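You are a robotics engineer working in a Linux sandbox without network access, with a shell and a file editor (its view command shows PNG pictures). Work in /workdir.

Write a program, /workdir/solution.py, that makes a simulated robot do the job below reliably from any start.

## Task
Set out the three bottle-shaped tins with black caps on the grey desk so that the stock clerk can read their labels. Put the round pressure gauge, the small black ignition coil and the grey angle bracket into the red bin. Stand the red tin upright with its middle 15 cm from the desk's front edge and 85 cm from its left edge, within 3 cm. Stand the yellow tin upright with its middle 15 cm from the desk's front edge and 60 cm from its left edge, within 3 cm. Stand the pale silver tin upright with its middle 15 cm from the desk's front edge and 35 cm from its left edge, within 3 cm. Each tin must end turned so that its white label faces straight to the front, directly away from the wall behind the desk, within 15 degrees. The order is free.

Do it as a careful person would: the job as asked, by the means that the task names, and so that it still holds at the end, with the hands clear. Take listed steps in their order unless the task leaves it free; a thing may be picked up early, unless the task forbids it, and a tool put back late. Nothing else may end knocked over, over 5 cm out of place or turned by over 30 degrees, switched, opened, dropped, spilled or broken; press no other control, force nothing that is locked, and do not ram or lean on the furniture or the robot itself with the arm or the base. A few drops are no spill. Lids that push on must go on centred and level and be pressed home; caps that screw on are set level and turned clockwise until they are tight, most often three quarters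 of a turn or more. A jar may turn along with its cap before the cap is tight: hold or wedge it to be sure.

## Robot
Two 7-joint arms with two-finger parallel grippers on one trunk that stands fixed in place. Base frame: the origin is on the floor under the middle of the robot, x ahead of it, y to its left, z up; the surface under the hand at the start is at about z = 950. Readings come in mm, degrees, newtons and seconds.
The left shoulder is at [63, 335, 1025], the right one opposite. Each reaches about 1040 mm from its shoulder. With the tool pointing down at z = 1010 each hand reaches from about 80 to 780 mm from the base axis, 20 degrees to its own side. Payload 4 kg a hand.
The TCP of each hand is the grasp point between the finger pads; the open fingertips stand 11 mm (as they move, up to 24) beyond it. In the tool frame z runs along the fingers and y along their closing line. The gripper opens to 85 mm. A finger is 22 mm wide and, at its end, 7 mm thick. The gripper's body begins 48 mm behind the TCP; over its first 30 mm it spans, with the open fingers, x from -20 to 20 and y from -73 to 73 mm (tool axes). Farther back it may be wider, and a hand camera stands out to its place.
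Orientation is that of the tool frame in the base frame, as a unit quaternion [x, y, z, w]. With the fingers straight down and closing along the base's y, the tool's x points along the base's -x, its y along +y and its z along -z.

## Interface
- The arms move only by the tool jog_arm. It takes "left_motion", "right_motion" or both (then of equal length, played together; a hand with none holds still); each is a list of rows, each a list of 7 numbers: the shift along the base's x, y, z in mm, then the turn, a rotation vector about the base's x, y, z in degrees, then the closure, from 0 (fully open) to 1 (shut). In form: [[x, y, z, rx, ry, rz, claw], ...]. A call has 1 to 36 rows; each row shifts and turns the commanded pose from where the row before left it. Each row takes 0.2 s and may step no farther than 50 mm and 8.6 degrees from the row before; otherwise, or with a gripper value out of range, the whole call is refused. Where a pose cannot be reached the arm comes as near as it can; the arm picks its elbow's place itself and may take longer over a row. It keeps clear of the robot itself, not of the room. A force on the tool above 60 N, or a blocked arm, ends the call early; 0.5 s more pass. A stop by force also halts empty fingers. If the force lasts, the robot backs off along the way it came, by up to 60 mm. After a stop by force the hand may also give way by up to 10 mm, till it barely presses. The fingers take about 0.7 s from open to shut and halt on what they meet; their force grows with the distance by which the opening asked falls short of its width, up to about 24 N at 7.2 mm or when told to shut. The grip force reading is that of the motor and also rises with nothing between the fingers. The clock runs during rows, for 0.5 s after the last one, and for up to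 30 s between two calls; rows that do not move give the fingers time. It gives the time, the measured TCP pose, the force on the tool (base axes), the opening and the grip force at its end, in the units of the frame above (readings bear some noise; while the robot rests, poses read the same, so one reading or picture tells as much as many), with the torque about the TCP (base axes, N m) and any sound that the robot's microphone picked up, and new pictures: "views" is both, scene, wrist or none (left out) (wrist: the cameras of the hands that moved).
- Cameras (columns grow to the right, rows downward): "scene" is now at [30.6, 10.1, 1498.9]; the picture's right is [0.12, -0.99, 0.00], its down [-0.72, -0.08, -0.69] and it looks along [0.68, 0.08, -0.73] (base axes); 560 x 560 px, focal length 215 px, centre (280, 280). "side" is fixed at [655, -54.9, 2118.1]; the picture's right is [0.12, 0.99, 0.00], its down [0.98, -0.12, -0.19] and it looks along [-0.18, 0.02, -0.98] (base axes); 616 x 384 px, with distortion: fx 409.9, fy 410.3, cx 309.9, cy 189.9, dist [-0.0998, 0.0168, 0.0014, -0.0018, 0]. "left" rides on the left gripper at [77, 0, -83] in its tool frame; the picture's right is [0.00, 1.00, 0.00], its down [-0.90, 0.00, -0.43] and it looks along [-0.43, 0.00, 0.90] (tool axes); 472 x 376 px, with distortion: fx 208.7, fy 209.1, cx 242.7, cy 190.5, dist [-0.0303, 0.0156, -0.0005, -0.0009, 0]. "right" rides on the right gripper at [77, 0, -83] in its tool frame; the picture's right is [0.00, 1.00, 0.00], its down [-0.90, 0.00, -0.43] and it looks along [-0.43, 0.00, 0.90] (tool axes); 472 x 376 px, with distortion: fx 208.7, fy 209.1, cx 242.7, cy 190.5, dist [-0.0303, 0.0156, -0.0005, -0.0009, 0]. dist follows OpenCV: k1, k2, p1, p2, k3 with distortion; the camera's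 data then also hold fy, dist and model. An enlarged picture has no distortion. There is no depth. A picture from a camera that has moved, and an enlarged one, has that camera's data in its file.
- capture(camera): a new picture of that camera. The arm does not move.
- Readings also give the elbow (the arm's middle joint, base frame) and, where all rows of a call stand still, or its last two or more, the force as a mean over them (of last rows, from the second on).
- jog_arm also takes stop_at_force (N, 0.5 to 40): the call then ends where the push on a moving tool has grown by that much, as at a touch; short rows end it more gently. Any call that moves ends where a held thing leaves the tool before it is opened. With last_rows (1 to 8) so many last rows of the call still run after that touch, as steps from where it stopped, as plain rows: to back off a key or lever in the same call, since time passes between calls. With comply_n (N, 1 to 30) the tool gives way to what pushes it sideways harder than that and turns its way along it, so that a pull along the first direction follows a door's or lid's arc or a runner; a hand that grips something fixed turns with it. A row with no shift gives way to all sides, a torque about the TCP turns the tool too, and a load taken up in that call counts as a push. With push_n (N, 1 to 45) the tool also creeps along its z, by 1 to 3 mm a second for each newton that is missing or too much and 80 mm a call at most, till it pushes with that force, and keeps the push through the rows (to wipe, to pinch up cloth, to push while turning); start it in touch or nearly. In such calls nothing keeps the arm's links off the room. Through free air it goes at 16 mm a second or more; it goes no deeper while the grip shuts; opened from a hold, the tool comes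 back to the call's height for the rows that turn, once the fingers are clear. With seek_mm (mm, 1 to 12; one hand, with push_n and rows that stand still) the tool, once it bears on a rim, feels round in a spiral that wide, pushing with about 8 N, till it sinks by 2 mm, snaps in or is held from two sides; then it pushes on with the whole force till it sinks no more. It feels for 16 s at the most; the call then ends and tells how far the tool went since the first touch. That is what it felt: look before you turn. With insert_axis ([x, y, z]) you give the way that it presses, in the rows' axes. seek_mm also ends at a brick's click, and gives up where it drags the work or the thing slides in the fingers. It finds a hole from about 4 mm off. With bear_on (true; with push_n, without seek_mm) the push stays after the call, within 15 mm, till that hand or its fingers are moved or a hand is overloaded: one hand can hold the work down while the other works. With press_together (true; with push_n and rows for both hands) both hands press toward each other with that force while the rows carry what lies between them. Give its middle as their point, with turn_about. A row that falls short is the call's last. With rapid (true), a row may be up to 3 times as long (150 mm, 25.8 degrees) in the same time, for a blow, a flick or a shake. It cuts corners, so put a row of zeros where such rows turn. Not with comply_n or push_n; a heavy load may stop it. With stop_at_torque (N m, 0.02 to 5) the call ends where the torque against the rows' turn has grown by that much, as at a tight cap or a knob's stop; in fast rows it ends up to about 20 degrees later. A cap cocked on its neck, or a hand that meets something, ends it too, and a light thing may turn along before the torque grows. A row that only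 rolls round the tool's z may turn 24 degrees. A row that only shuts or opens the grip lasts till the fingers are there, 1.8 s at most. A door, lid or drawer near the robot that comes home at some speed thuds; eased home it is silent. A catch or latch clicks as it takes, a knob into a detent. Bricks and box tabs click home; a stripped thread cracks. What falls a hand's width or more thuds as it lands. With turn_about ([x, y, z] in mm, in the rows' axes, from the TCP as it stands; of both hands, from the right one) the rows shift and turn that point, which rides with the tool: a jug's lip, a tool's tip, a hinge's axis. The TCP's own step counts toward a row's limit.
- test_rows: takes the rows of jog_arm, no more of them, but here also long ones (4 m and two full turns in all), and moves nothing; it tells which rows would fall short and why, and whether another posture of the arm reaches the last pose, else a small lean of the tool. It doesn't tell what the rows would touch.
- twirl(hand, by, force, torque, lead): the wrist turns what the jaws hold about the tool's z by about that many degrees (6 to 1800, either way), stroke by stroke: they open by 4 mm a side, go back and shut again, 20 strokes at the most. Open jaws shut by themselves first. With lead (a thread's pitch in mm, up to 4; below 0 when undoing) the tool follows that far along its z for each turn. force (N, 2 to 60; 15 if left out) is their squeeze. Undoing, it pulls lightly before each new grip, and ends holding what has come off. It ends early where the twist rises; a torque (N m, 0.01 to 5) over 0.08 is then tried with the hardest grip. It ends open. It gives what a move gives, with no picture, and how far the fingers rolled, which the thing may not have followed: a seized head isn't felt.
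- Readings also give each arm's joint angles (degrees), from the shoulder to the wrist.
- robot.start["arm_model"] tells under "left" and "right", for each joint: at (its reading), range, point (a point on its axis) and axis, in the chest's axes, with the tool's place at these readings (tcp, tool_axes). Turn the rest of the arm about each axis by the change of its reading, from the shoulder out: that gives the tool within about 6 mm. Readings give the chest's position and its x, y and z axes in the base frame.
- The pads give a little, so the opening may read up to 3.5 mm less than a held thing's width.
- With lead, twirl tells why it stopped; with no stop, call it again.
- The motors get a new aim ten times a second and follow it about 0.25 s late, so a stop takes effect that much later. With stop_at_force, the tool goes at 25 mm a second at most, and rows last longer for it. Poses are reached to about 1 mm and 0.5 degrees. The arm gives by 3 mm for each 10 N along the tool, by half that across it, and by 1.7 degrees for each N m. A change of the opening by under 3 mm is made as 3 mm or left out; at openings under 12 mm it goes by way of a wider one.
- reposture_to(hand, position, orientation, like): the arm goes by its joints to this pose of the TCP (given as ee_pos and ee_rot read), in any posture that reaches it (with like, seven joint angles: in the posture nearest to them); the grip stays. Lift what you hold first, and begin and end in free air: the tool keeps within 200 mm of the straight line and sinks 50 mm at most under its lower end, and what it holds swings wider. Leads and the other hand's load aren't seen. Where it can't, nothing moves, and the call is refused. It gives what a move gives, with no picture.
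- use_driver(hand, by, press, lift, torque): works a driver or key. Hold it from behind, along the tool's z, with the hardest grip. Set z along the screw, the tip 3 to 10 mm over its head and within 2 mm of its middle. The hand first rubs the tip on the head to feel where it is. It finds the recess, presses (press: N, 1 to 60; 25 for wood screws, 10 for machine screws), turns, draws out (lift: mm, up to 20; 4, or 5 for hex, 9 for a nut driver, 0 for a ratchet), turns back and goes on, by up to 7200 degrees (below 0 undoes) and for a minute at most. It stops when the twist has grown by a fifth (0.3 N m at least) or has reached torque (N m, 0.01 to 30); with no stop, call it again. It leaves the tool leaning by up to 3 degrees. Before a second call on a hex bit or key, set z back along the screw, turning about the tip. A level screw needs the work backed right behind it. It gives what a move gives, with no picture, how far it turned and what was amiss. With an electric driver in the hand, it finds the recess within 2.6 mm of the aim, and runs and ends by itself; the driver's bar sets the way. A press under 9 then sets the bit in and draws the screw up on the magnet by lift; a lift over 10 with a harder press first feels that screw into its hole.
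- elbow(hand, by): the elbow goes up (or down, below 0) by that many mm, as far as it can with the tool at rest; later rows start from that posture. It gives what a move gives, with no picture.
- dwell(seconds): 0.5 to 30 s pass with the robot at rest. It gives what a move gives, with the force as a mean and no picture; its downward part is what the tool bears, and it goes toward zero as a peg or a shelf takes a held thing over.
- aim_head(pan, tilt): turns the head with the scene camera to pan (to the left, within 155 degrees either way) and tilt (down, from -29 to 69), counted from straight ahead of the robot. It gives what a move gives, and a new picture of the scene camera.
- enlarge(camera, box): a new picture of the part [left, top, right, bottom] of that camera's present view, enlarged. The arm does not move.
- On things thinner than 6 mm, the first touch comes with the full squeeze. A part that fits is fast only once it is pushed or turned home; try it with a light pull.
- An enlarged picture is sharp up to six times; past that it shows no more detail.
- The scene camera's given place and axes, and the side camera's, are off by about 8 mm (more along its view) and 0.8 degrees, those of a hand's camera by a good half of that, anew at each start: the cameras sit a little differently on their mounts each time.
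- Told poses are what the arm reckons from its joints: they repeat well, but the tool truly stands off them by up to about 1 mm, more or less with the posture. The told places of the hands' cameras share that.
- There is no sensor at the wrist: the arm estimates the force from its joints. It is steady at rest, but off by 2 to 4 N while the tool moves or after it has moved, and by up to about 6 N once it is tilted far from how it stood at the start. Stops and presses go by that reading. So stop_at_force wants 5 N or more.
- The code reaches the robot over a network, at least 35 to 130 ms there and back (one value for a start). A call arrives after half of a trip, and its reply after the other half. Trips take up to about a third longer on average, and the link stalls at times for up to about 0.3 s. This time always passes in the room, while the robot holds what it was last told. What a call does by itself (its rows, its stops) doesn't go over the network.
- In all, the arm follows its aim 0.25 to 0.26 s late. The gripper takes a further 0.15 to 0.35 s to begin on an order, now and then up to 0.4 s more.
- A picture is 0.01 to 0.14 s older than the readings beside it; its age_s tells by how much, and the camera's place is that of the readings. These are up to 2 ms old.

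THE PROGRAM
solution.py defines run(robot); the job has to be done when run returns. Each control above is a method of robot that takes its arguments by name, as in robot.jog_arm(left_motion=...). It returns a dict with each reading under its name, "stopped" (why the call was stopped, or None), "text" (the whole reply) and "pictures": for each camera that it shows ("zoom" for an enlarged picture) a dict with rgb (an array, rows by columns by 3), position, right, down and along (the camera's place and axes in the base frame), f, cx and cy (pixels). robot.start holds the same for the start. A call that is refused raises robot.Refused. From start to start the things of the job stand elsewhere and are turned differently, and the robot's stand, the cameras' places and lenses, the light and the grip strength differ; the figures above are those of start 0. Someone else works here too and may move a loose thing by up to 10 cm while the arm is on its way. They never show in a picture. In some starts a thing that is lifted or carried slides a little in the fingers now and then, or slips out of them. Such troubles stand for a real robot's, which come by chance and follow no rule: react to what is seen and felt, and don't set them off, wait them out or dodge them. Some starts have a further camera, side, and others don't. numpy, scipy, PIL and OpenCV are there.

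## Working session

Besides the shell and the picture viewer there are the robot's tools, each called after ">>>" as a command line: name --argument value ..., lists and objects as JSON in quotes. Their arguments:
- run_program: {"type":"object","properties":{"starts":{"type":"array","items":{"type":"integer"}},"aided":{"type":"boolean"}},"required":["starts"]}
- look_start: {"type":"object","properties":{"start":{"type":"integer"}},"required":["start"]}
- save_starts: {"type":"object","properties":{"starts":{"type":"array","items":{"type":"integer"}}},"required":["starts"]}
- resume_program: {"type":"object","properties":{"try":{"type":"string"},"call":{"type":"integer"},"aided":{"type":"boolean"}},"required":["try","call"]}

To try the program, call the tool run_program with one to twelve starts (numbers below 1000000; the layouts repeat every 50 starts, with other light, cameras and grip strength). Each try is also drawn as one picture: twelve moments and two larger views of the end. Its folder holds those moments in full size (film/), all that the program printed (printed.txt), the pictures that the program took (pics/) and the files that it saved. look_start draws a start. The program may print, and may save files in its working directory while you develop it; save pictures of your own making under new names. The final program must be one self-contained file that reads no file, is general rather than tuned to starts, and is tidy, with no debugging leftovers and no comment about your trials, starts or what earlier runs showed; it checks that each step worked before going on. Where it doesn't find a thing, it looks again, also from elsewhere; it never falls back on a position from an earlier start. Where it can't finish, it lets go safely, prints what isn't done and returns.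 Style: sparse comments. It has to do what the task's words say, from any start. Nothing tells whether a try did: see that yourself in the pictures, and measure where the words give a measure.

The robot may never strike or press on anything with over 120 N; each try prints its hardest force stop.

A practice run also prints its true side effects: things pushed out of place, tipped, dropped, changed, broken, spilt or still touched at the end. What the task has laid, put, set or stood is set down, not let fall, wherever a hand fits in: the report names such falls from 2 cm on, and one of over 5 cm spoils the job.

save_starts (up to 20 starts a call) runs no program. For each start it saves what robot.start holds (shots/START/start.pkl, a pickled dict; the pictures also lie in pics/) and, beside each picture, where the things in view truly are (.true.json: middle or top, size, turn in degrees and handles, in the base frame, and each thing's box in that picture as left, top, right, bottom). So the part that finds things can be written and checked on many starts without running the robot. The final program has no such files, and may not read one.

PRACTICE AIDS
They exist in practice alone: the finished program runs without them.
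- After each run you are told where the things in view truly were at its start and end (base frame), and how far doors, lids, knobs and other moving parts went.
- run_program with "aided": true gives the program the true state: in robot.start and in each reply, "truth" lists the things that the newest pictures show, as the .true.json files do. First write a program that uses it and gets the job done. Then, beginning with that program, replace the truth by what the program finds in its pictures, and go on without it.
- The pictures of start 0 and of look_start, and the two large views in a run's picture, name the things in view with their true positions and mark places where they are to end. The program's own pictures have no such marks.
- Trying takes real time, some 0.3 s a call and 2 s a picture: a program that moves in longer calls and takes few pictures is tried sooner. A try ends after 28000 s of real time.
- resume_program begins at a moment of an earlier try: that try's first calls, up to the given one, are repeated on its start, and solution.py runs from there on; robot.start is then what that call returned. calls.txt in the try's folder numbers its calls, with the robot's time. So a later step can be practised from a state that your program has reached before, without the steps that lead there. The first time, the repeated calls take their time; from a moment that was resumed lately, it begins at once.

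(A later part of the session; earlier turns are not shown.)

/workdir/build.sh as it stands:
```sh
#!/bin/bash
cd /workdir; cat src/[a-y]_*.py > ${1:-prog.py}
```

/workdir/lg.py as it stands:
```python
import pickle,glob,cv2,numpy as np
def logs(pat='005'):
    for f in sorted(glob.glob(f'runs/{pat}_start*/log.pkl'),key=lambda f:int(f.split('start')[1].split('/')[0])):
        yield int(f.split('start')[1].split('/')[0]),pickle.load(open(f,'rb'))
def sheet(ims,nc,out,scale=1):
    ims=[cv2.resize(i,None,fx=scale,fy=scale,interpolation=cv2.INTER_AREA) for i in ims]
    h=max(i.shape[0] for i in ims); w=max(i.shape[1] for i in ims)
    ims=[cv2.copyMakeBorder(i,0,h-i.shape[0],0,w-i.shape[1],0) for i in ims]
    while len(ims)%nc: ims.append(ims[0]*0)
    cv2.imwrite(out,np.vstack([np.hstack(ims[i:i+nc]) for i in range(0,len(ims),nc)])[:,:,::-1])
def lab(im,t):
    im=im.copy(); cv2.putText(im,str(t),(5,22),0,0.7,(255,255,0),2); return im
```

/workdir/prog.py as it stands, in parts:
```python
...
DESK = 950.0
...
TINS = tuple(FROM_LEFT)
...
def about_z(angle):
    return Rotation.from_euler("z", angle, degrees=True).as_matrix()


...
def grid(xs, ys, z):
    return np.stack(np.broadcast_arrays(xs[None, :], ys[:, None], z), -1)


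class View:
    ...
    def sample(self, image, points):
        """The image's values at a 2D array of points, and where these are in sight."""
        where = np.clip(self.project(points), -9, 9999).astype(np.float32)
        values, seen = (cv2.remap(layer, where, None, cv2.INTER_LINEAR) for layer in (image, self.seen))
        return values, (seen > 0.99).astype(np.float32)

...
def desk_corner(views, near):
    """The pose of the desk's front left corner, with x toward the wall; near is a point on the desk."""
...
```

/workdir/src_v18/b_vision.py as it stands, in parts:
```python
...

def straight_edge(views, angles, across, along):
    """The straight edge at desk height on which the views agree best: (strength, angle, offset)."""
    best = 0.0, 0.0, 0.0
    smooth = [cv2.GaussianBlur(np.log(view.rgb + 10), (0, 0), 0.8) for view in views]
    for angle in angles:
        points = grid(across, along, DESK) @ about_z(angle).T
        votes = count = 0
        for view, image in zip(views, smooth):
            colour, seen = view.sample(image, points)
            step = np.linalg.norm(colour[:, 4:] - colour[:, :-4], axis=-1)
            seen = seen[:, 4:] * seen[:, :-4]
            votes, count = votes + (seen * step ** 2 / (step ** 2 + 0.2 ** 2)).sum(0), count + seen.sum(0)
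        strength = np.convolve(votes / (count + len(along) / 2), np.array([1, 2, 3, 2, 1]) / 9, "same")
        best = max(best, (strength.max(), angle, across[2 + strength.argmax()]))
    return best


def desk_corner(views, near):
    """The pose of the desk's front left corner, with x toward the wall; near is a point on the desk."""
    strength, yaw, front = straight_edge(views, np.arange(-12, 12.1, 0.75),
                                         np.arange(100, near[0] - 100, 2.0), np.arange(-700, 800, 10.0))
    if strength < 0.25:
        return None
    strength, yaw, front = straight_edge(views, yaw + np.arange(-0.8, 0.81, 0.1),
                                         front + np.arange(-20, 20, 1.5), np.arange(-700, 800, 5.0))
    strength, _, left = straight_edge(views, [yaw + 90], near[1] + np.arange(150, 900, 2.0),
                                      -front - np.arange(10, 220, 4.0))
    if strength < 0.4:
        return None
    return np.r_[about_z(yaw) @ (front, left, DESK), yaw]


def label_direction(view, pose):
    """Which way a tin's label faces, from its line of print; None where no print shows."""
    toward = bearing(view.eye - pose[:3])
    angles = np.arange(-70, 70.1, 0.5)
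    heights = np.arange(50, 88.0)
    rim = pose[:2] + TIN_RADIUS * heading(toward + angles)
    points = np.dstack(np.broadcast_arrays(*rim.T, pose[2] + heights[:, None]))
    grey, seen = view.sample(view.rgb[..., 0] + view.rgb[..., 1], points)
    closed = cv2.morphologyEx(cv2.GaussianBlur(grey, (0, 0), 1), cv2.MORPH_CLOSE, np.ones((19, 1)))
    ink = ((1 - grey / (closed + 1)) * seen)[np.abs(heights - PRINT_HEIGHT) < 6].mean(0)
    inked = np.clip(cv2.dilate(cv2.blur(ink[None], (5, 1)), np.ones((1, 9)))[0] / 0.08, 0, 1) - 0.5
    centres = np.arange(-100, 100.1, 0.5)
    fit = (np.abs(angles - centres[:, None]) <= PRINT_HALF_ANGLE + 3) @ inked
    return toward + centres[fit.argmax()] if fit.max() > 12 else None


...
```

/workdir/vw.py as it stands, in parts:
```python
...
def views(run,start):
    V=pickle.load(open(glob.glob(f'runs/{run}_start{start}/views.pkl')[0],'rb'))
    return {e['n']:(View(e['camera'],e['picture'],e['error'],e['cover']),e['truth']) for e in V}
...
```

View /workdir/runs/019_start100/film.png

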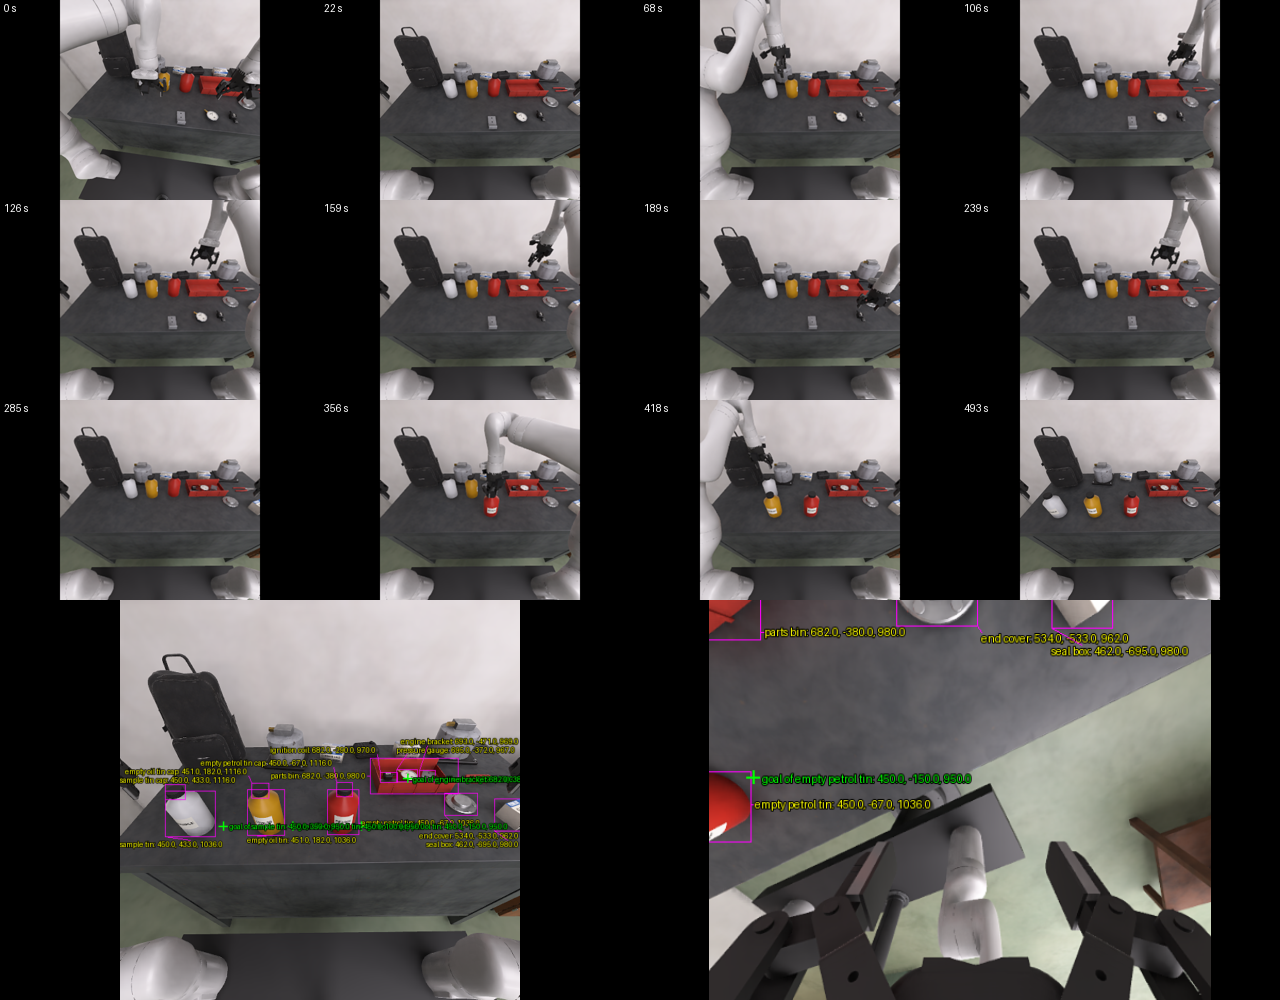

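```bash
cd /workdir; cat src/z_dev.py; cat vw.py; ls runs/019_start100; ls runs/019_start100/pics | head -20; grep -h 'SURVEY corner' runs/01[3-9]*/printed.txt | awk '{print $3,$4,$5,$6,$7}' | tr -d '[]' | awk '{printf "%s/%s  ", $1,$2}'
```

```text
# ---- dev only
import time as _time, pickle as _pickle, traceback as _tb
_NAMES={'red tin':'empty petrol tin','yellow tin':'empty oil tin','silver tin':'sample tin','bin':'parts bin','gauge':'pressure gauge','coil':'ignition coil','bracket':'engine bracket'}
_S=dict(truth={},n=0,t=0,views=[])
np.set_printoptions(precision=1,suppress=True,linewidth=200)
def _tpose(n):
    t=_S['truth'].get(_NAMES[n])
    if t is None: return None
    c=np.array(t['centre'],float); yaw=t['yaw']
    if n=='gauge': yaw-=90; c[:2]-=14.5*heading(yaw)
    if n=='bin': yaw+=90
    if n in TINS: yaw-=90
    return np.r_[c[:2],t['foot_top_z'][0],wrap(yaw)]
class _Robot:
    def __init__(s,r):
        s.r=r; s.start=r.start; s.Refused=r.Refused
        for t in r.start.get('truth',[]): _S['truth'][t['name']]=t
    def __getattr__(s,k):
        def f(**kw):
            out=getattr(s.r,k)(**kw); _S['n']+=1; _S['t']=out.get('time',_S['t'])
            for t in out.get('truth',[]): _S['truth'][t['name']]=t
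            if k=='jog_arm':
                h='left' if 'left_motion' in kw else 'right'
                print('   #%d t%.0f %s %drows%s'%(_S['n'],_S['t'],h,len(kw[h+'_motion']),' g' if 'stop_at_force' in kw else ''),np.array(out[h+'_ee_pos']),'op',out[h+'_opening'],'j',np.round(out[h+'_joint angles']).astype(int),(out['stopped'] or '').replace('the force on the tool changed by as much as was asked','TOUCH').split(';')[0].replace('stopped in ',''),[out[q] for q in out if 'reach' in q] or '',out.get('sound',''))
            if k=='reposture_to': print('   #%d repose'%_S['n'],kw['hand'],np.array(out[kw['hand']+'_ee_pos']),np.round(out[kw['hand']+'_joint angles']).astype(int),out['stopped'] or '')
            return out
        return f
_settle=settle
def settle(view,kind,pose):
    r=_settle(view,kind,pose); _S.setdefault('sc',[]).append(r[0]); return r
def _wrap(name,after):
    f=getattr(Job,name)
    def g(self,*a,**k):
        _S['sc']=[]
        r=f(self,*a,**k); after(self,r,*a); return r
    setattr(Job,name,g)
def _err(n,p):
    t=_tpose(n)
    if t is None: return ''
    return 'ERR %s'%np.r_[p[:3]-t[:3],0 if n in TINS else wrap(p[3]-t[3],180 if n=='bin' else 360)]
_wrap('spot',lambda s,r,n,v,*a:print('spot#%d'%_S['n'],n,v.camera,r,np.round(sorted(_S['sc'])[::-1][:2],2).tolist(),*((s.poses[n],_err(n,s.poses[n])) if r else ())))
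def _sv(s,r):
    print('SURVEY corner',s.corner,{k:np.round(v,1).tolist() for k,v in s.errors.items()})
    for n,p in s.poses.items(): print('  ',n,p,_err(n,p))
_wrap('survey',_sv)
_wrap('inspect',lambda s,r,n:print('INSPECT',n,s.labels[n],'turn %.1f'%s.turn_needed(n),'true',_tpose(n)))
_wrap('bin_slot',lambda s,r,arm,n,load,m:print('slot',n,r,'crowd',s.crowding(arm,r[None],min(arm.opening+14,85),18,load,n)))
_wrap('route',lambda s,r,*a:len(r)>1 and print('route',*r))
for _n in ('hand_view','head_view'):
    _wrap(_n,lambda s,r,*a:_S['views'].append(dict(n=_S['n'],camera=r.camera,picture=r.picture,error=s.errors[r.camera],cover=r.cover,truth=dict(_S['truth']))))
def _hl(s,r,arm,load):
    _S['views'][-1].update(load=load,pos=arm.position,rot=arm.rotation.as_quat()); _S['look']=r
_wrap('held_look',_hl)
_stow=Job.stow
def _st(s,n):
    _S['part']=n; return _stow(s,n)
Job.stow=_st
def _sk(s,r,arm,load,first):
    f=(_S['look']*first.conj()).real.sum((1,2))/(abs(first)**2).sum(); t=_S['truth'].get(_NAMES[_S['part']])
    low=(arm.rotation.apply(load)+arm.position)[:,2].min()
    print('SUNK#%d'%_S['n'],_S['part'],r,'fit0 %.2f max %.2f'%(f[0],f.max()),'true %.0f'%(low-t['foot_top_z'][0]) if t else '','z %.0f'%low)
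_wrap('sunk',_sk)
_recover=Job.recover
def _rec(s,t):
    if not isinstance(t,Trouble): print(_tb.format_exc())
    _recover(s,t)
Job.recover=_rec
_run=run
def run(robot):
    t0=_time.process_time()
    try: _run(_Robot(robot))
    except Exception: print(_tb.format_exc())
    _pickle.dump(_S['views'],open('views.pkl','wb'))
    print('calls',_S['n'],'time',_S['t'],'cpu %.0f'%(_time.process_time()-t0)); print(' '*3000)
import pickle,glob,sys
from ev import *
def views(run,start):
    V=pickle.load(open(glob.glob(f'runs/{run}_start{start}/views.pkl')[0],'rb'))
    return {e['n']:(View(e['camera'],e['picture'],e['error'],e['cover']),e['truth']) for e in V}
def planview(v,pose,z,hx,hy,res=0.5,step=10):
    xs=np.arange(-hx,hx,res); ys=np.arange(hy,-hy,-res)
    im=v.sample(v.rgb,placed(grid(xs,ys,z-pose[2]),pose))[0]; im=(255*(im/255)**0.8).astype(np.uint8)
    if step:
        for i,x in enumerate(xs):
            if abs(x%step)<1e-6: im[::3 if x%50==0 else 9,i]=(0,255,255)
        for i,y in enumerate(ys):
            if abs(y%step)<1e-6: im[i,::3 if y%50==0 else 9]=(0,255,255)
    return im
if __name__=='__main__':
    V=views(sys.argv[1],sys.argv[2]); ns=[int(a) for a in sys.argv[3:]]
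    if not ns: print([(n,v.camera) for n,(v,_) in V.items()])
    else: sheet([lab(V[n][0].rgb.astype(np.uint8),n) for n in ns],min(3,len(ns)),'v/vw.png')
calls.txt
film
film.png
pics
printed.txt
solution.py
views.pkl
000_left.json
000_left.png
000_right.json
000_right.png
000_scene.json
000_scene.png
000_side.json
000_side.png
008_scene.json
008_scene.png
009_zoom.json
009_zoom.png
010_zoom.json
010_zoom.png
011_zoom.json
011_zoom.png
014_left.json
014_left.png
017_left.json
017_left.png
355.7/749.1  304.4/697.7  303.2/699.4  253.9/694.9  252.7/696.4  302.1/748.4  302.2/697.3  305.4/745.8  303.2/698.  301.5/696.4  299.5/747.1  352.2/701.  299.5/747.2  303.9/696.1  303.2/696.5  303.2/699.4  303.9/696.3  254.7/695.2  300.2/747.5  299.5/696.7  252.3/742.9  299.8/693.1  302.6/744.9  302.2/698.3  253./694.1  253.4/698.3  251.5/744.8  252.7/695.3  255.1/694.9  252.6/646.6  349.5/645.5  354.9/747.  354.1/745.7  353./699.5  254.2/694.5  251.5/695.6  296.3/742.7  351.5/698.9  300.2/748.2  302.7/699.1  252.8/740.8  252.7/695.7  255.1/692.9  252.6/646.6  353./699.5  307.2/696.5  351.5/696.9  252.7/693.8  299.5/783.2  255.4/695.9  305.4/746.4  299.8/696.5  251.5/746.5  304.6/694.1  253.9/691.  355.4/748.6  302.7/694.7  301.5/697.7  304.2/698.4  303.4/747.  
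```

```bash
cd /workdir; cat ev.py | head -40; python vw.py 019 100; python vw.py 019 100 6 10 12 14 17 20
```

```text
from lg import *
from prog import *
import prog
NAMES={'red tin':'empty petrol tin','yellow tin':'empty oil tin','silver tin':'sample tin','bin':'parts bin','gauge':'pressure gauge','coil':'ignition coil','bracket':'engine bracket'}
def tpose(truth,n):
    t=truth[NAMES[n]]; c=np.array(t['centre'],float); yaw=t['yaw']
    if n=='gauge': yaw-=90; c[:2]-=14.5*heading(yaw)
    if n=='bin': yaw+=90
    if n in TINS: yaw-=90
    return np.r_[c[:2],t['foot_top_z'][0],wrap(yaw)]
def mkview(e,err=np.zeros(6)):
    cover=[]
    if e['hand']:
        R=Rotation.from_quat(e['rot']).as_matrix(); cover=[p@R.T+e['pos'] for p in hand_pieces(e['opening'])[:5]]
    return View(e['hand'] or 'scene',e['pic'],err[e['hand'] or 'scene'] if isinstance(err,dict) else err,cover)
def perr(n,p,t):
    if p is None: return np.array([999,999,0])
    return np.r_[p[:2]-t[:2],0 if n in TINS else wrap(p[3]-t[3],180 if n=='bin' else 360)]
[(6, 'scene'), (7, 'scene'), (8, 'scene'), (10, 'left'), (12, 'left'), (14, 'left'), (17, 'left'), (20, 'right'), (22, 'right'), (25, 'right'), (28, 'right'), (29, 'right'), (31, 'right'), (33, 'right'), (35, 'right'), (37, 'right'), (39, 'right'), (41, 'right'), (43, 'right'), (46, 'right'), (48, 'right'), (50, 'scene'), (51, 'right'), (61, 'right'), (62, 'right'), (64, 'right'), (66, 'right'), (68, 'right'), (70, 'right'), (72, 'right'), (74, 'right'), (76, 'right'), (79, 'right'), (81, 'right'), (83, 'scene'), (84, 'right'), (94, 'right'), (95, 'right'), (97, 'right'), (99, 'right'), (101, 'right'), (103, 'right'), (105, 'right'), (107, 'right'), (109, 'right'), (112, 'right'), (114, 'right'), (116, 'scene'), (117, 'right'), (128, 'right'), (129,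 'right'), (132, 'scene'), (134, 'right'), (137, 'right'), (146, 'scene'), (148, 'right'), (151, 'right'), (161, 'scene'), (163, 'right'), (166, 'right'), (175, 'scene'), (176, 'scene'), (178, 'left'), (181, 'left'), (190, 'scene'), (192, 'left'), (195, 'left'), (204, 'scene'), (205, 'scene'), (207, 'left'), (210, 'left'), (219, 'scene'), (221, 'left'), (224, 'left'), (233, 'scene'), (235, 'left'), (238, 'left'), (247, 'scene'), (249, 'right'), (250, 'right'), (252, 'scene'), (253, 'scene'), (254, 'scene')]
```

View /workdir/v/vw.png

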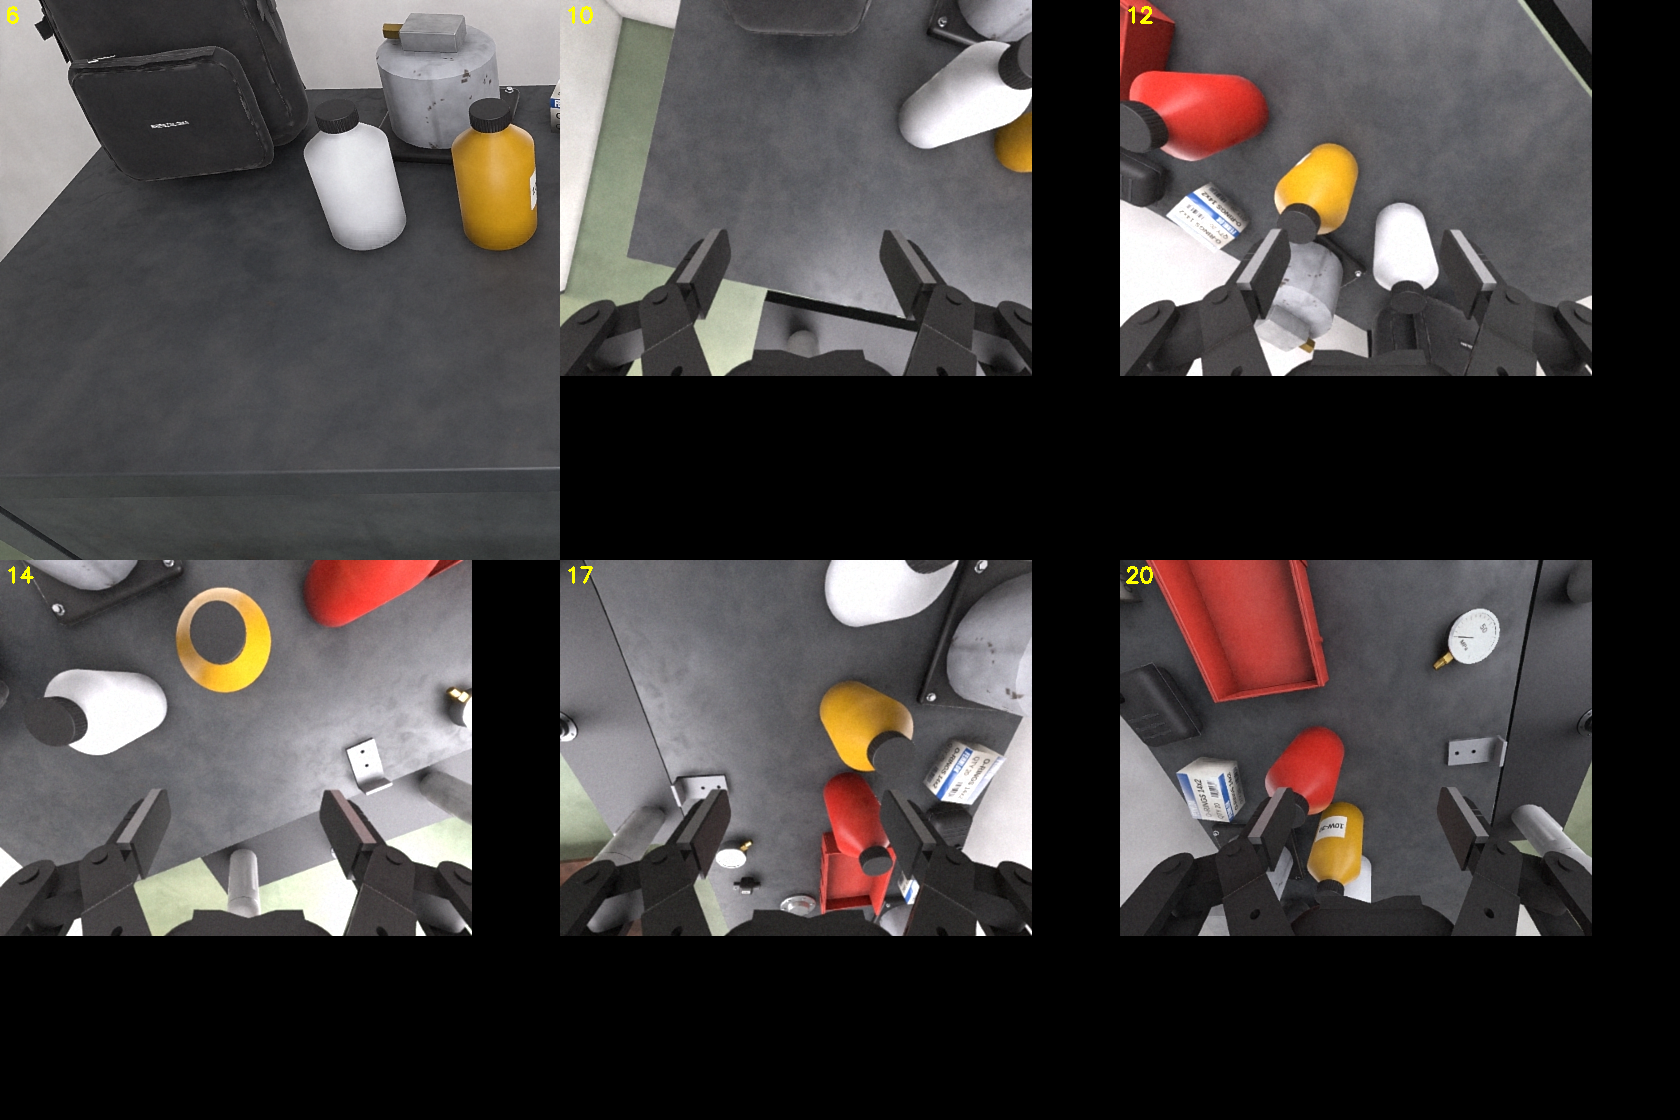

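```bash
cd /workdir; cat lg.py | head -40; cat runs/019_start100/pics/008_scene.json | head -c 700; cat > ce.py <<'E'
from vw import *
import json,os
from PIL import Image
def load(d):
    V=pickle.load(open(d+'/views.pkl','rb'))
    pr=open(d+'/printed.txt').read()
    l=[l for l in pr.splitlines() if l.startswith('SURVEY')][0]
    errs={k:np.array(v) for k,v in eval(l[l.index('{'):]).items()}
    f=sorted(glob.glob(d+'/pics/*_scene.json'))[1]
    j=json.load(open(f)); 
    return V,errs,j,np.array(Image.open(f[:-4]+'png').convert('RGB'))
if __name__=='__main__':
    V,errs,j,rgb=load('runs/019_start100'); print(j)
E
python ce.py
```

```text
import pickle,glob,cv2,numpy as np
def logs(pat='005'):
    for f in sorted(glob.glob(f'runs/{pat}_start*/log.pkl'),key=lambda f:int(f.split('start')[1].split('/')[0])):
        yield int(f.split('start')[1].split('/')[0]),pickle.load(open(f,'rb'))
def sheet(ims,nc,out,scale=1):
    ims=[cv2.resize(i,None,fx=scale,fy=scale,interpolation=cv2.INTER_AREA) for i in ims]
    h=max(i.shape[0] for i in ims); w=max(i.shape[1] for i in ims)
    ims=[cv2.copyMakeBorder(i,0,h-i.shape[0],0,w-i.shape[1],0) for i in ims]
    while len(ims)%nc: ims.append(ims[0]*0)
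    cv2.imwrite(out,np.vstack([np.hstack(ims[i:i+nc]) for i in range(0,len(ims),nc)])[:,:,::-1])
def lab(im,t):
    im=im.copy(); cv2.putText(im,str(t),(5,22),0,0.7,(255,255,0),2); return im
{"position": [32.6, 0.2, 1501.3], "right": [0.0017, -1.0, 0.0], "down": [-0.7085, -0.0012, -0.7057], "along": [0.7057, 0.0012, -0.7085], "f": 264.8, "cx": 280.0, "cy": 280.0, "age_s": 0.039}{'position': [32.6, 0.2, 1501.3], 'right': [0.0017, -1.0, 0.0], 'down': [-0.7085, -0.0012, -0.7057], 'along': [0.7057, 0.0012, -0.7085], 'f': 264.8, 'cx': 280.0, 'cy': 280.0, 'age_s': 0.039}
```

```bash
cd /workdir; cat > ce.py <<'E'
from vw import *
import json,os
from PIL import Image
def load(d):
    V=pickle.load(open(d+'/views.pkl','rb'))
    pr=open(d+'/printed.txt').read()
    l=[l for l in pr.splitlines() if l.startswith('SURVEY')][0]
    errs={k:np.array(v) for k,v in eval(l[l.index('{'):]).items()}
    f=sorted(glob.glob(d+'/pics/*_scene.json'))[1]
    j=json.load(open(f)); j['rgb']=np.array(Image.open(f[:-4]+'png').convert('RGB'))
    views=[View(e['camera'],e['picture'],errs[e['camera']],e['cover']) for e in V[:10]]+[View('scene',j,errs['scene'])]
    tins=[]
    for n in TINS:
        m=[l for l in pr.splitlines() if l.startswith('   '+n+' [')][0]
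        tins.append([float(v) for v in m[m.index('[')+1:m.index(']')].split()[:2]])
    tins=np.array(tins)
    return views,np.array([tins[:,0].min(),tins[:,1].mean()]),tins
def collect():
    out={}
    for d in sorted(glob.glob('runs/01[0-9]_start*')+glob.glob('runs/0[2-9][0-9]_start*')):
        s=int(d.split('start')[1])
        if os.path.exists(d+'/views.pkl'):
            try:
                r=load(d)
                if [v.camera for v in r[0]]==['scene']*3+['left']*4+['right']*3+['scene']: out[s]=r
            except Exception as e: print(d,repr(e))
    return out
if __name__=='__main__':
    import matplotlib; matplotlib.use('Agg'); import matplotlib.pyplot as plt
E
cat > ce1.py <<'E'
from ce import *
views,near,tins=load('runs/019_start100')
print(desk_corner(views,near))
across=near[1]+np.arange(150,900,2.0); along=-300-np.arange(10,220,4.0)
points=grid(across,along,DESK)@about_z(90).T
ims=[]
for i,v in enumerate(views):
    colour,seen=v.sample(cv2.GaussianBlur(np.log(v.rgb+10),(0,0),0.8),points)
    step=np.linalg.norm(colour[:,4:]-colour[:,:-4],axis=-1); seen2=seen[:,4:]*seen[:,:-4]
    vote=(seen2*step**2/(step**2+.04)).sum(0); c=seen2.sum(0)
    print(i,v.camera,[(int(y),round(float(vote[np.argmin(abs(across[2:-2]-y))]),1),int(c[np.argmin(abs(across[2:-2]-y))])) for y in (692,696,700,704,783)])
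    im=v.sample(v.rgb,points)[0]*seen[...,None]
    if seen.any(): ims.append(lab(cv2.resize(im.astype(np.uint8),None,fx=3,fy=3),i))
sheet(ims,1,'v/vw.png')
E
sed -i '/^if __name__/,$d' ce.py; python ce1.py
```

```text
[ 3.00867183e+02  7.83076081e+02  9.50000000e+02 -1.00000000e-01]
0 scene [(692, 0.0, 0), (696, 0.0, 0), (700, 0.0, 0), (704, 0.0, 0), (783, 0.0, 0)]
1 scene [(692, 0.0, 0), (696, 0.0, 0), (700, 0.0, 0), (704, 0.0, 0), (783, 0.0, 0)]
2 scene [(692, 0.0, 0), (696, 0.0, 0), (700, 0.0, 0), (704, 0.0, 0), (783, 0.0, 0)]
3 left [(692, 47.2, 53), (696, 46.5, 53), (700, 6.7, 53), (704, 1.3, 53), (783, 50.6, 53)]
4 left [(692, 0.0, 0), (696, 0.0, 0), (700, 0.0, 0), (704, 0.0, 0), (783, 0.0, 0)]
5 left [(692, 4.8, 5), (696, 2.8, 4), (700, 0.0, 3), (704, 0.0, 2), (783, 0.0, 0)]
6 left [(692, 0.0, 0), (696, 0.0, 0), (700, 0.0, 0), (704, 0.0, 0), (783, 0.0, 0)]
7 right [(692, 0.0, 0), (696, 0.0, 0), (700, 0.0, 0), (704, 0.0, 0), (783, 0.0, 0)]
8 right [(692, 0.0, 0), (696, 0.0, 0), (700, 0.0, 0), (704, 0.0, 0), (783, 0.0, 0)]
9 right [(692, 0.0, 0), (696, 0.0, 0), (700, 0.0, 0), (704, 0.0, 0), (783, 0.0, 0)]
10 scene [(692, 1.7, 29), (696, 23.2, 27), (700, 24.9, 26), (704, 22.7, 25), (783, 0.0, 0)]
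```

View /workdir/v/vw.png

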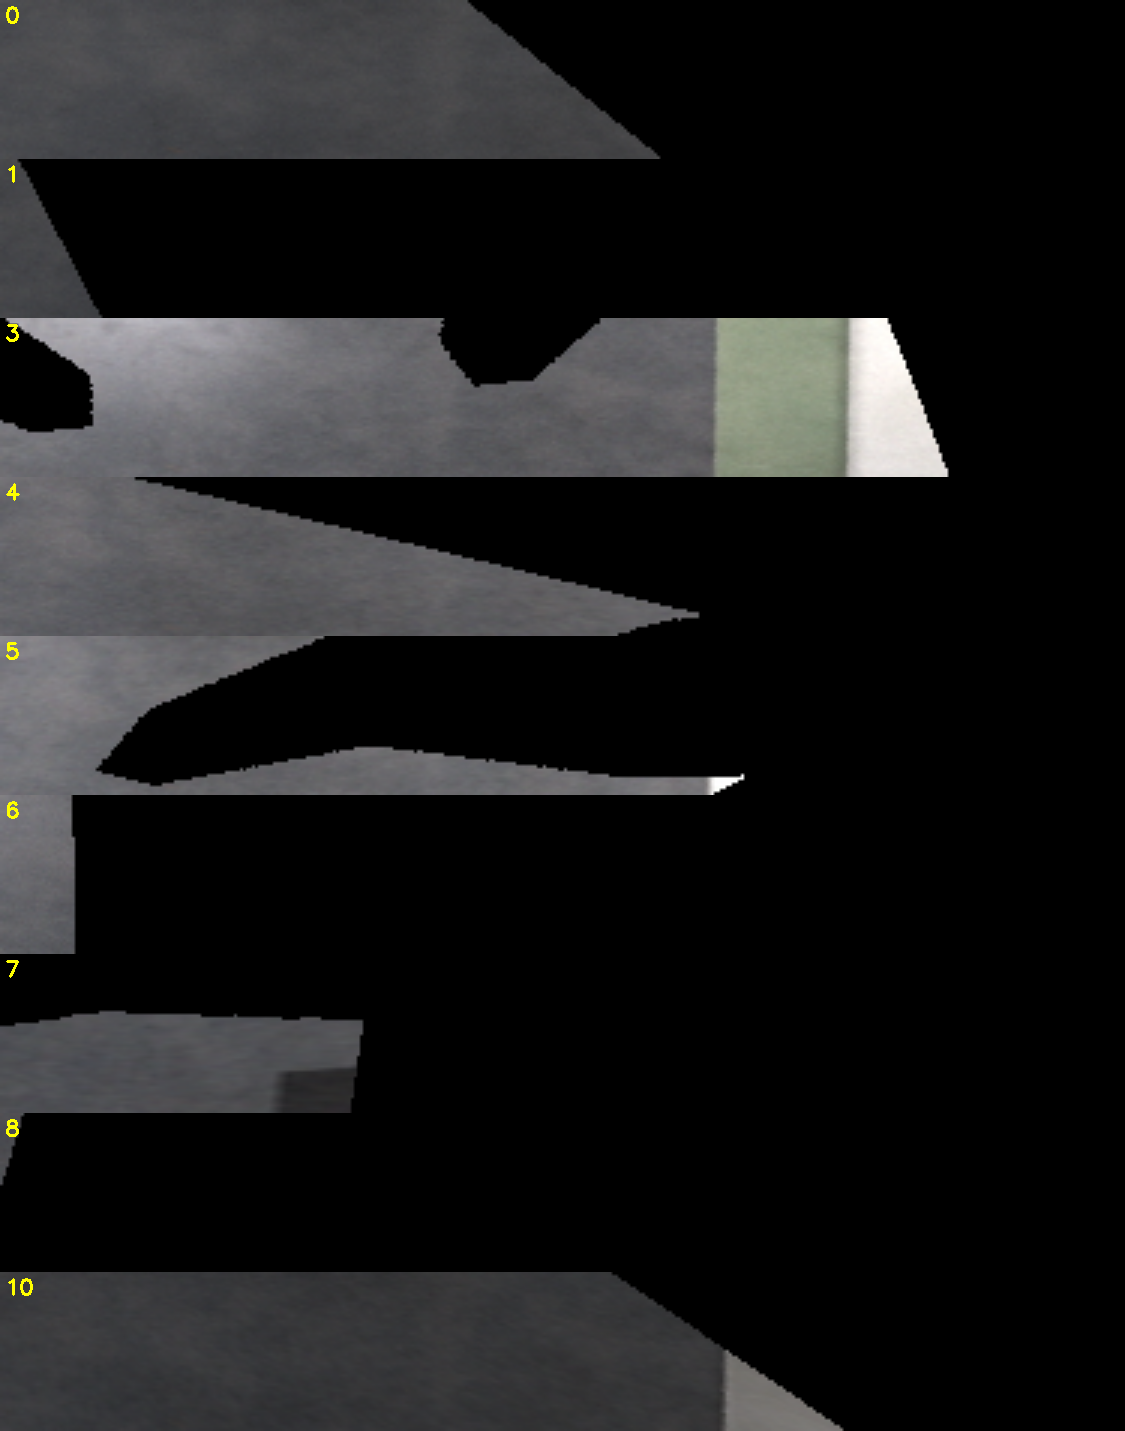

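```bash
cd /workdir; cat > ce2.py <<'E'
from ce import *
D=collect(); pickle.dump(sorted(D),open('v/ce_starts.pkl','wb'))
def profile(views,angle,across,along,spread):
    points=grid(across,along,DESK)@about_z(angle).T; votes=count=0
    for v in views:
        colour,seen=v.sample(cv2.GaussianBlur(np.log(v.rgb+10),(0,0),0.8),points)
        step=np.linalg.norm(colour[:,4:]-colour[:,:-4],axis=-1); seen=seen[:,4:]*seen[:,:-4]
        vote=(seen*step**2/(step**2+.04)).sum(0)
        if spread: vote=cv2.dilate(vote[None],np.ones((1,2*spread+1)))[0]; c=cv2.dilate(seen.sum(0)[None],np.ones((1,2*spread+1)))[0]
        else: c=seen.sum(0)
        votes+=vote; count+=c
    return across[2:-2],np.convolve(votes/(count+len(along)/2),np.array([1,2,3,2,1])/9,'same')
for s,(views,near,tins) in sorted(D.items()):
    c=desk_corner(views,near)
    if c is None: print(s,None); continue
    F=round(c[0]/50)*50; L=700 if s==100 else round(c[1]/50)*50
    o=[]
    for spread in (0,2):
        y,p=profile(views,90,near[1]+np.arange(150,900,2.0),-c[0]-np.arange(10,220,4.0),spread)
        o.append('L %.2f in %.2f out %.2f'%(p[abs(y-L)<12].max(),p[y<L-20].max(),p[y>L+16].max()))
    x,p=profile(views,0,np.arange(100,near[0]-100,2.0),np.arange(-700,800,10.0),0)
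    print(s,np.round(c[[0,1,3]]-(F,L,0),1),' | '.join(o),'| F %.2f other %.2f'%(p[abs(x-F)<12].max(),p[abs(x-F)>20].max()))
E
python ce2.py
```

```text
1 [ 2.7 -2.2 -0.1] L 0.59 in 0.06 out 0.37 | L 0.74 in 0.07 out 0.38 | F 0.46 other 0.30
2 [ 0.8 -1.4 -0.1] L 0.62 in 0.23 out 0.38 | L 0.72 in 0.24 out 0.39 | F 0.61 other 0.29
3 [ 1.9 -3.  -0.2] L 0.68 in 0.10 out 0.43 | L 0.76 in 0.11 out 0.44 | F 0.57 other 0.33
4 [ 2.8 -8.4 -0.1] L 0.66 in 0.22 out 0.21 | L 0.72 in 0.23 out 0.32 | F 0.56 other 0.24
5 [ 1.5 -2.  -0. ] L 0.73 in 0.07 out 0.53 | L 0.77 in 0.07 out 0.54 | F 0.64 other 0.29
7 [ 7.1 -4.9 -0.3] L 0.68 in 0.06 out 0.37 | L 0.74 in 0.07 out 0.39 | F 0.48 other 0.27
9 [ 2.7 -4.9 -0.1] L 0.69 in 0.05 out 0.37 | L 0.74 in 0.11 out 0.38 | F 0.42 other 0.32
11 [ 2.7 -2.1 -0.1] L 0.72 in 0.06 out 0.36 | L 0.78 in 0.07 out 0.37 | F 0.46 other 0.30
13 [ 3.8 -4.5 -0.2] L 0.69 in 0.09 out 0.46 | L 0.80 in 0.15 out 0.47 | F 0.56 other 0.24
14 [ 2.1 -4.4 -0.2] L 0.62 in 0.09 out 0.37 | L 0.71 in 0.10 out 0.38 | F 0.56 other 0.34
15 [ 4.1 -4.2 -0.2] L 0.71 in 0.10 out 0.40 | L 0.76 in 0.11 out 0.41 | F 0.58 other 0.29
16 [ 1.  -1.9 -0. ] L 0.67 in 0.08 out 0.41 | L 0.76 in 0.10 out 0.41 | F 0.62 other 0.23
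17 [ 2.2 -5.9 -0.1] L 0.74 in 0.10 out 0.42 | L 0.82 in 0.13 out 0.43 | F 0.56 other 0.24
18 [ 2.7 -2.8 -0.1] L 0.77 in 0.07 out 0.37 | L 0.82 in 0.08 out 0.38 | F 0.58 other 0.26
19 [ 0.8 -2.9 -0.1] L 0.68 in 0.14 out 0.39 | L 0.77 in 0.16 out 0.40 | F 0.60 other 0.28
20 [ 2.2  1.  -0.1] L 0.68 in 0.06 out 0.50 | L 0.77 in 0.07 out 0.51 | F 0.60 other 0.29
21 [-0.5 -1.9 -0. ] L 0.65 in 0.12 out 0.41 | L 0.77 in 0.13 out 0.42 | F 0.65 other 0.34
22 [ 0.6 -2.2  0.2] L 0.70 in 0.06 out 0.60 | L 0.77 in 0.07 out 0.61 | F 0.56 other 0.23
23 [ 3.9 -3.6 -0.2] L 0.71 in 0.14 out 0.52 | L 0.78 in 0.16 out 0.53 | F 0.61 other 0.24
24 [ 3.9 -2.1 -0.2] L 0.41 in 0.09 out 0.37 | L 0.67 in 0.10 out 0.39 | F 0.55 other 0.24
25 [ 5.7  0.1 -0.4] L 0.71 in 0.07 out 0.47 | L 0.74 in 0.08 out 0.48 | F 0.52 other 0.28
26 [ 3.2 -3.  -0.3] L 0.67 in 0.06 out 0.61 | L 0.74 in 0.07 out 0.63 | F 0.57 other 0.31
27 [ 3.2 -1.9 -0.3] L 0.69 in 0.06 out 0.60 | L 0.73 in 0.06 out 0.63 | F 0.56 other 0.31
28 [ 2.7 -3.2 -0.1] L 0.68 in 0.04 out 0.56 | L 0.72 in 0.05 out 0.58 | F 0.54 other 0.23
29 [ 5.4 -5.  -0.3] L 0.70 in 0.08 out 0.38 | L 0.73 in 0.08 out 0.40 | F 0.51 other 0.28
50 [ 6.4 -1.8 -0.4] L 0.64 in 0.12 out 0.49 | L 0.73 in 0.12 out 0.50 | F 0.56 other 0.32
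51 [ 4.7 -4.  -0.1] L 0.70 in 0.05 out 0.37 | L 0.74 in 0.06 out 0.39 | F 0.47 other 0.27
52 [ 0.2 -3.2  0.1] L 0.65 in 0.22 out 0.40 | L 0.75 in 0.23 out 0.41 | F 0.58 other 0.26
53 [-0.5 -3.4 -0. ] L 0.66 in 0.05 out 0.38 | L 0.77 in 0.06 out 0.39 | F 0.55 other 0.32
54 [ 2.1 -6.3 -0.2] L 0.74 in 0.20 out 0.34 | L 0.77 in 0.21 out 0.35 | F 0.56 other 0.26
55 [-0.2 -8.2  0.1] L 0.73 in 0.11 out 0.43 | L 0.81 in 0.33 out 0.45 | F 0.57 other 0.23
56 [ 4.9 -4.9 -0.3] L 0.75 in 0.07 out 0.41 | L 0.79 in 0.08 out 0.42 | F 0.54 other 0.26
57 [ 2.2 -3.2 -0.1] L 0.68 in 0.06 out 0.48 | L 0.72 in 0.07 out 0.49 | F 0.52 other 0.30
58 [ 2.7 -3.4 -0.1] L 0.56 in 0.09 out 0.39 | L 0.75 in 0.10 out 0.41 | F 0.55 other 0.31
59 [ 3.4 -3.4 -0.2] L 0.71 in 0.06 out 0.39 | L 0.75 in 0.07 out 0.40 | F 0.45 other 0.33
60 [ 2.8 -5.1 -0.1] L 0.68 in 0.05 out 0.57 | L 0.78 in 0.13 out 0.58 | F 0.53 other 0.28
61 [ 3.9 -6.5 -0.2] L 0.71 in 0.07 out 0.38 | L 0.73 in 0.10 out 0.39 | F 0.46 other 0.31
62 [ 2.6 -2.7 -0.1] L 0.65 in 0.07 out 0.49 | L 0.77 in 0.12 out 0.50 | F 0.54 other 0.24
63 [-0.5 -5.3 -0. ] L 0.78 in 0.11 out 0.51 | L 0.82 in 0.12 out 0.52 | F 0.58 other 0.27
64 [ 4.9 -3.7 -0.3] L 0.60 in 0.06 out 0.37 | L 0.74 in 0.07 out 0.38 | F 0.55 other 0.39
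65 [ 2.8 -3.8 -0.1] L 0.64 in 0.10 out 0.40 | L 0.75 in 0.11 out 0.41 | F 0.57 other 0.31
66 [ 3.  -0.6 -0. ] L 0.58 in 0.05 out 0.56 | L 0.67 in 0.06 out 0.58 | F 0.57 other 0.34
67 [ 4.2 -5.8 -0.1] L 0.77 in 0.07 out 0.34 | L 0.82 in 0.12 out 0.35 | F 0.56 other 0.22
68 [ 2.7 -5.4 -0.1] L 0.71 in 0.10 out 0.41 | L 0.80 in 0.16 out 0.42 | F 0.54 other 0.30
69 [-3.7 -7.5  0.4] L 0.69 in 0.14 out 0.41 | L 0.75 in 0.18 out 0.42 | F 0.55 other 0.26
70 [ 2.7 -2.6 -0.1] L 0.71 in 0.07 out 0.45 | L 0.78 in 0.08 out 0.46 | F 0.63 other 0.28
71 [ 0.2 -1.2  0.1] L 0.67 in 0.11 out 0.41 | L 0.77 in 0.12 out 0.42 | F 0.62 other 0.30
72 [ 2.7 -1.3 -0.1] L 0.73 in 0.11 out 0.49 | L 0.78 in 0.13 out 0.50 | F 0.55 other 0.27
73 [ 4.6 -4.7 -0.3] L 0.69 in 0.15 out 0.45 | L 0.79 in 0.21 out 0.46 | F 0.59 other 0.29
74 [  3.9 -10.5  -0.2] L 0.65 in 0.13 out 0.34 | L 0.73 in 0.24 out 0.35 | F 0.50 other 0.29
75 [ 5.4 -1.8 -0.5] L 0.62 in 0.06 out 0.42 | L 0.72 in 0.08 out 0.43 | F 0.52 other 0.35
76 [ 3.9 -5.3 -0.2] L 0.72 in 0.07 out 0.48 | L 0.78 in 0.18 out 0.49 | F 0.58 other 0.30
77 [ 1.5 -2.6 -0. ] L 0.68 in 0.09 out 0.48 | L 0.77 in 0.10 out 0.50 | F 0.58 other 0.24
78 [ 3.5 -2.  -0. ] L 0.68 in 0.06 out 0.54 | L 0.74 in 0.07 out 0.55 | F 0.51 other 0.31
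79 [ 3.4 -3.5 -0.3] L 0.71 in 0.11 out 0.38 | L 0.76 in 0.11 out 0.39 | F 0.55 other 0.32
100 [ 0.9 83.1 -0.1] L 0.55 in 0.08 out 0.61 | L 0.68 in 0.09 out 0.64 | F 0.55 other 0.32
101 [ 5.4 -3.1 -0.2] L 0.73 in 0.06 out 0.39 | L 0.76 in 0.07 out 0.40 | F 0.48 other 0.28
102 [ 5.4 -3.1 -0.3] L 0.68 in 0.23 out 0.43 | L 0.77 in 0.24 out 0.44 | F 0.60 other 0.26
103 [-0.2 -3.   0.1] L 0.63 in 0.06 out 0.62 | L 0.67 in 0.06 out 0.64 | F 0.54 other 0.30
104 [ 2.8 -3.4 -0.1] L 0.70 in 0.20 out 0.39 | L 0.74 in 0.22 out 0.40 | F 0.57 other 0.24
```

```bash
cd /workdir; python - <<'E'
s=open('src/b_vision.py').read()
a=s.index('def straight_edge'); b=s.index('def label_direction')
new='''def straight_edge(views, angles, across, along):
    """The first straight edge along across on which the views agree at desk height: (strength, angle, offset)."""
    smooth = [cv2.GaussianBlur(np.log(view.rgb + 10), (0, 0), 0.8) for view in views]
    strengths = []
    for angle in angles:
        points = grid(across, along, DESK) @ about_z(angle).T
        tally = 0
        for view, image in zip(views, smooth):
            colour, seen = view.sample(image, points)
            step = np.linalg.norm(colour[:, 4:] - colour[:, :-4], axis=-1)
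            seen = seen[:, 4:] * seen[:, :-4]
            tally += cv2.dilate(np.sum([seen * step ** 2 / (step ** 2 + 0.2 ** 2), seen], 1), np.ones((1, 5)))
        strengths.append(np.convolve(tally[0] / (tally[1] + len(along) / 2), np.bartlett(9) / 4, "same"))
    first = np.argmax(np.max(strengths, 0) >= 0.7 * np.max(strengths))
    nearby = np.array(strengths)[:, first:first + 14]
    turn, shift = np.unravel_index(nearby.argmax(), nearby.shape)
    return nearby.max(), angles[turn], across[2 + first + shift]


def desk_corner(views, near):
    """The pose of the desk's front left corner, with x toward the wall; near is a point on the desk."""
    strength, yaw, front = straight_edge(views, np.arange(-12, 12.1, 0.75),
                                         np.arange(near[0] - 100, 100, -2.0), np.arange(-700, 800, 10.0))
    if strength < 0.3:
        return None
    strength, yaw, front = straight_edge(views, yaw + np.arange(-0.8, 0.81, 0.1),
                                         front + np.arange(20, -20, -1.0), np.arange(-700, 800, 5.0))
    strength, _, left = straight_edge(views, [yaw + 90], near[1] + np.arange(150, 900, 2.0),
                                      -front - np.arange(10, 220, 4.0))
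    if strength < 0.5:
        return None
    return np.r_[about_z(yaw) @ (front, left, DESK), yaw]


'''
open('src/b_vision.py','w').write(s[:a]+new+s[b:])
E
./build.sh; cat > ce3.py <<'E'
from ce import *
D=collect()
se=prog.straight_edge; log=[]
def spy(*a):
    r=se(*a); log.append(r); return r
prog.straight_edge=spy
def profile(views,angle,across,along):
    points=grid(across,along,DESK)@about_z(angle).T; tally=0
    for v in views:
        colour,seen=v.sample(cv2.GaussianBlur(np.log(v.rgb+10),(0,0),0.8),points)
        step=np.linalg.norm(colour[:,4:]-colour[:,:-4],axis=-1); seen=seen[:,4:]*seen[:,:-4]
        tally += cv2.dilate(np.sum([seen * step ** 2 / (step ** 2 + 0.2 ** 2), seen], 1), np.ones((1, 5)))
    return across[2:-2],np.convolve(tally[0] / (tally[1] + len(along) / 2), np.bartlett(9) / 4, "same")
rows=[]
for s,(views,near,tins) in sorted(D.items()):
    log.clear(); c=prog.desk_corner(views,near)
    if c is None: print(s,None,log); continue
    F=round(c[0]/50)*50; L=round(c[1]/50)*50
    y,p=profile(views,90,near[1]+np.arange(150,900,2.0),-c[0]-np.arange(10,220,4.0))
    x,q=profile(views,0,np.arange(near[0]-100,100,-2.0),np.arange(-700,800,10.0))
    rows.append([s,F,L,*(c[[0,1,3]]-(F,L,0)),log[0][0],q[x>F+24].max(),q[x<F-24].max(),log[2][0],p[y<L-28].max(),p[y>L+20].max()])
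rows=np.array(rows); np.set_printoptions(precision=2,suppress=True,linewidth=200)
print('s F L dF dL yaw | Fstr Fin Fout | Lstr Lin Lout'); print(rows.min(0)); print(rows.mean(0)); print(rows.max(0))
print('in/true front',(rows[:,7]/rows[:,6]).max(),'true/out front',(rows[:,6]/rows[:,8]).min(),'in/true left',(rows[:,10]/rows[:,9]).max(),'true/out left',(rows[:,9]/rows[:,11]).min())
lay={}
for r in rows: lay.setdefault(int(r[0])%50,set()).add((int(r[1]),int(r[2])))
print({k:v for k,v in lay.items() if len(v)>1}); print(rows[np.isin(rows[:,0],(100,74,69,24))])
E
python ce3.py
```

```text
s F L dF dL yaw | Fstr Fin Fout | Lstr Lin Lout
[  1.   250.   650.    -3.63  -8.96  -0.45   0.53   0.11   0.23   0.64   0.05   0.21]
[ 47.4  294.17 714.17   2.2   -3.56  -0.1    0.66   0.16   0.33   0.75   0.1    0.45]
[104.   350.   750.     6.64   1.57   0.35   0.73   0.23   0.42   0.82   0.24   0.63]
in/true front 0.35922215219939524 true/out front 1.4829135541100622 in/true left 0.334637823844333 true/out left 1.0546918025202197
{}
[[ 24.   250.   700.     3.22  -1.67  -0.1    0.66   0.18   0.29   0.64   0.1    0.39]
 [ 69.   300.   750.    -2.13  -7.73   0.35   0.64   0.21   0.31   0.75   0.15   0.42]
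 [ 74.   250.   700.     4.72  -8.96  -0.3    0.61   0.2    0.33   0.73   0.13   0.35]
 [100.   300.   700.     0.4   -4.4   -0.     0.67   0.16   0.36   0.67   0.09   0.63]]
```

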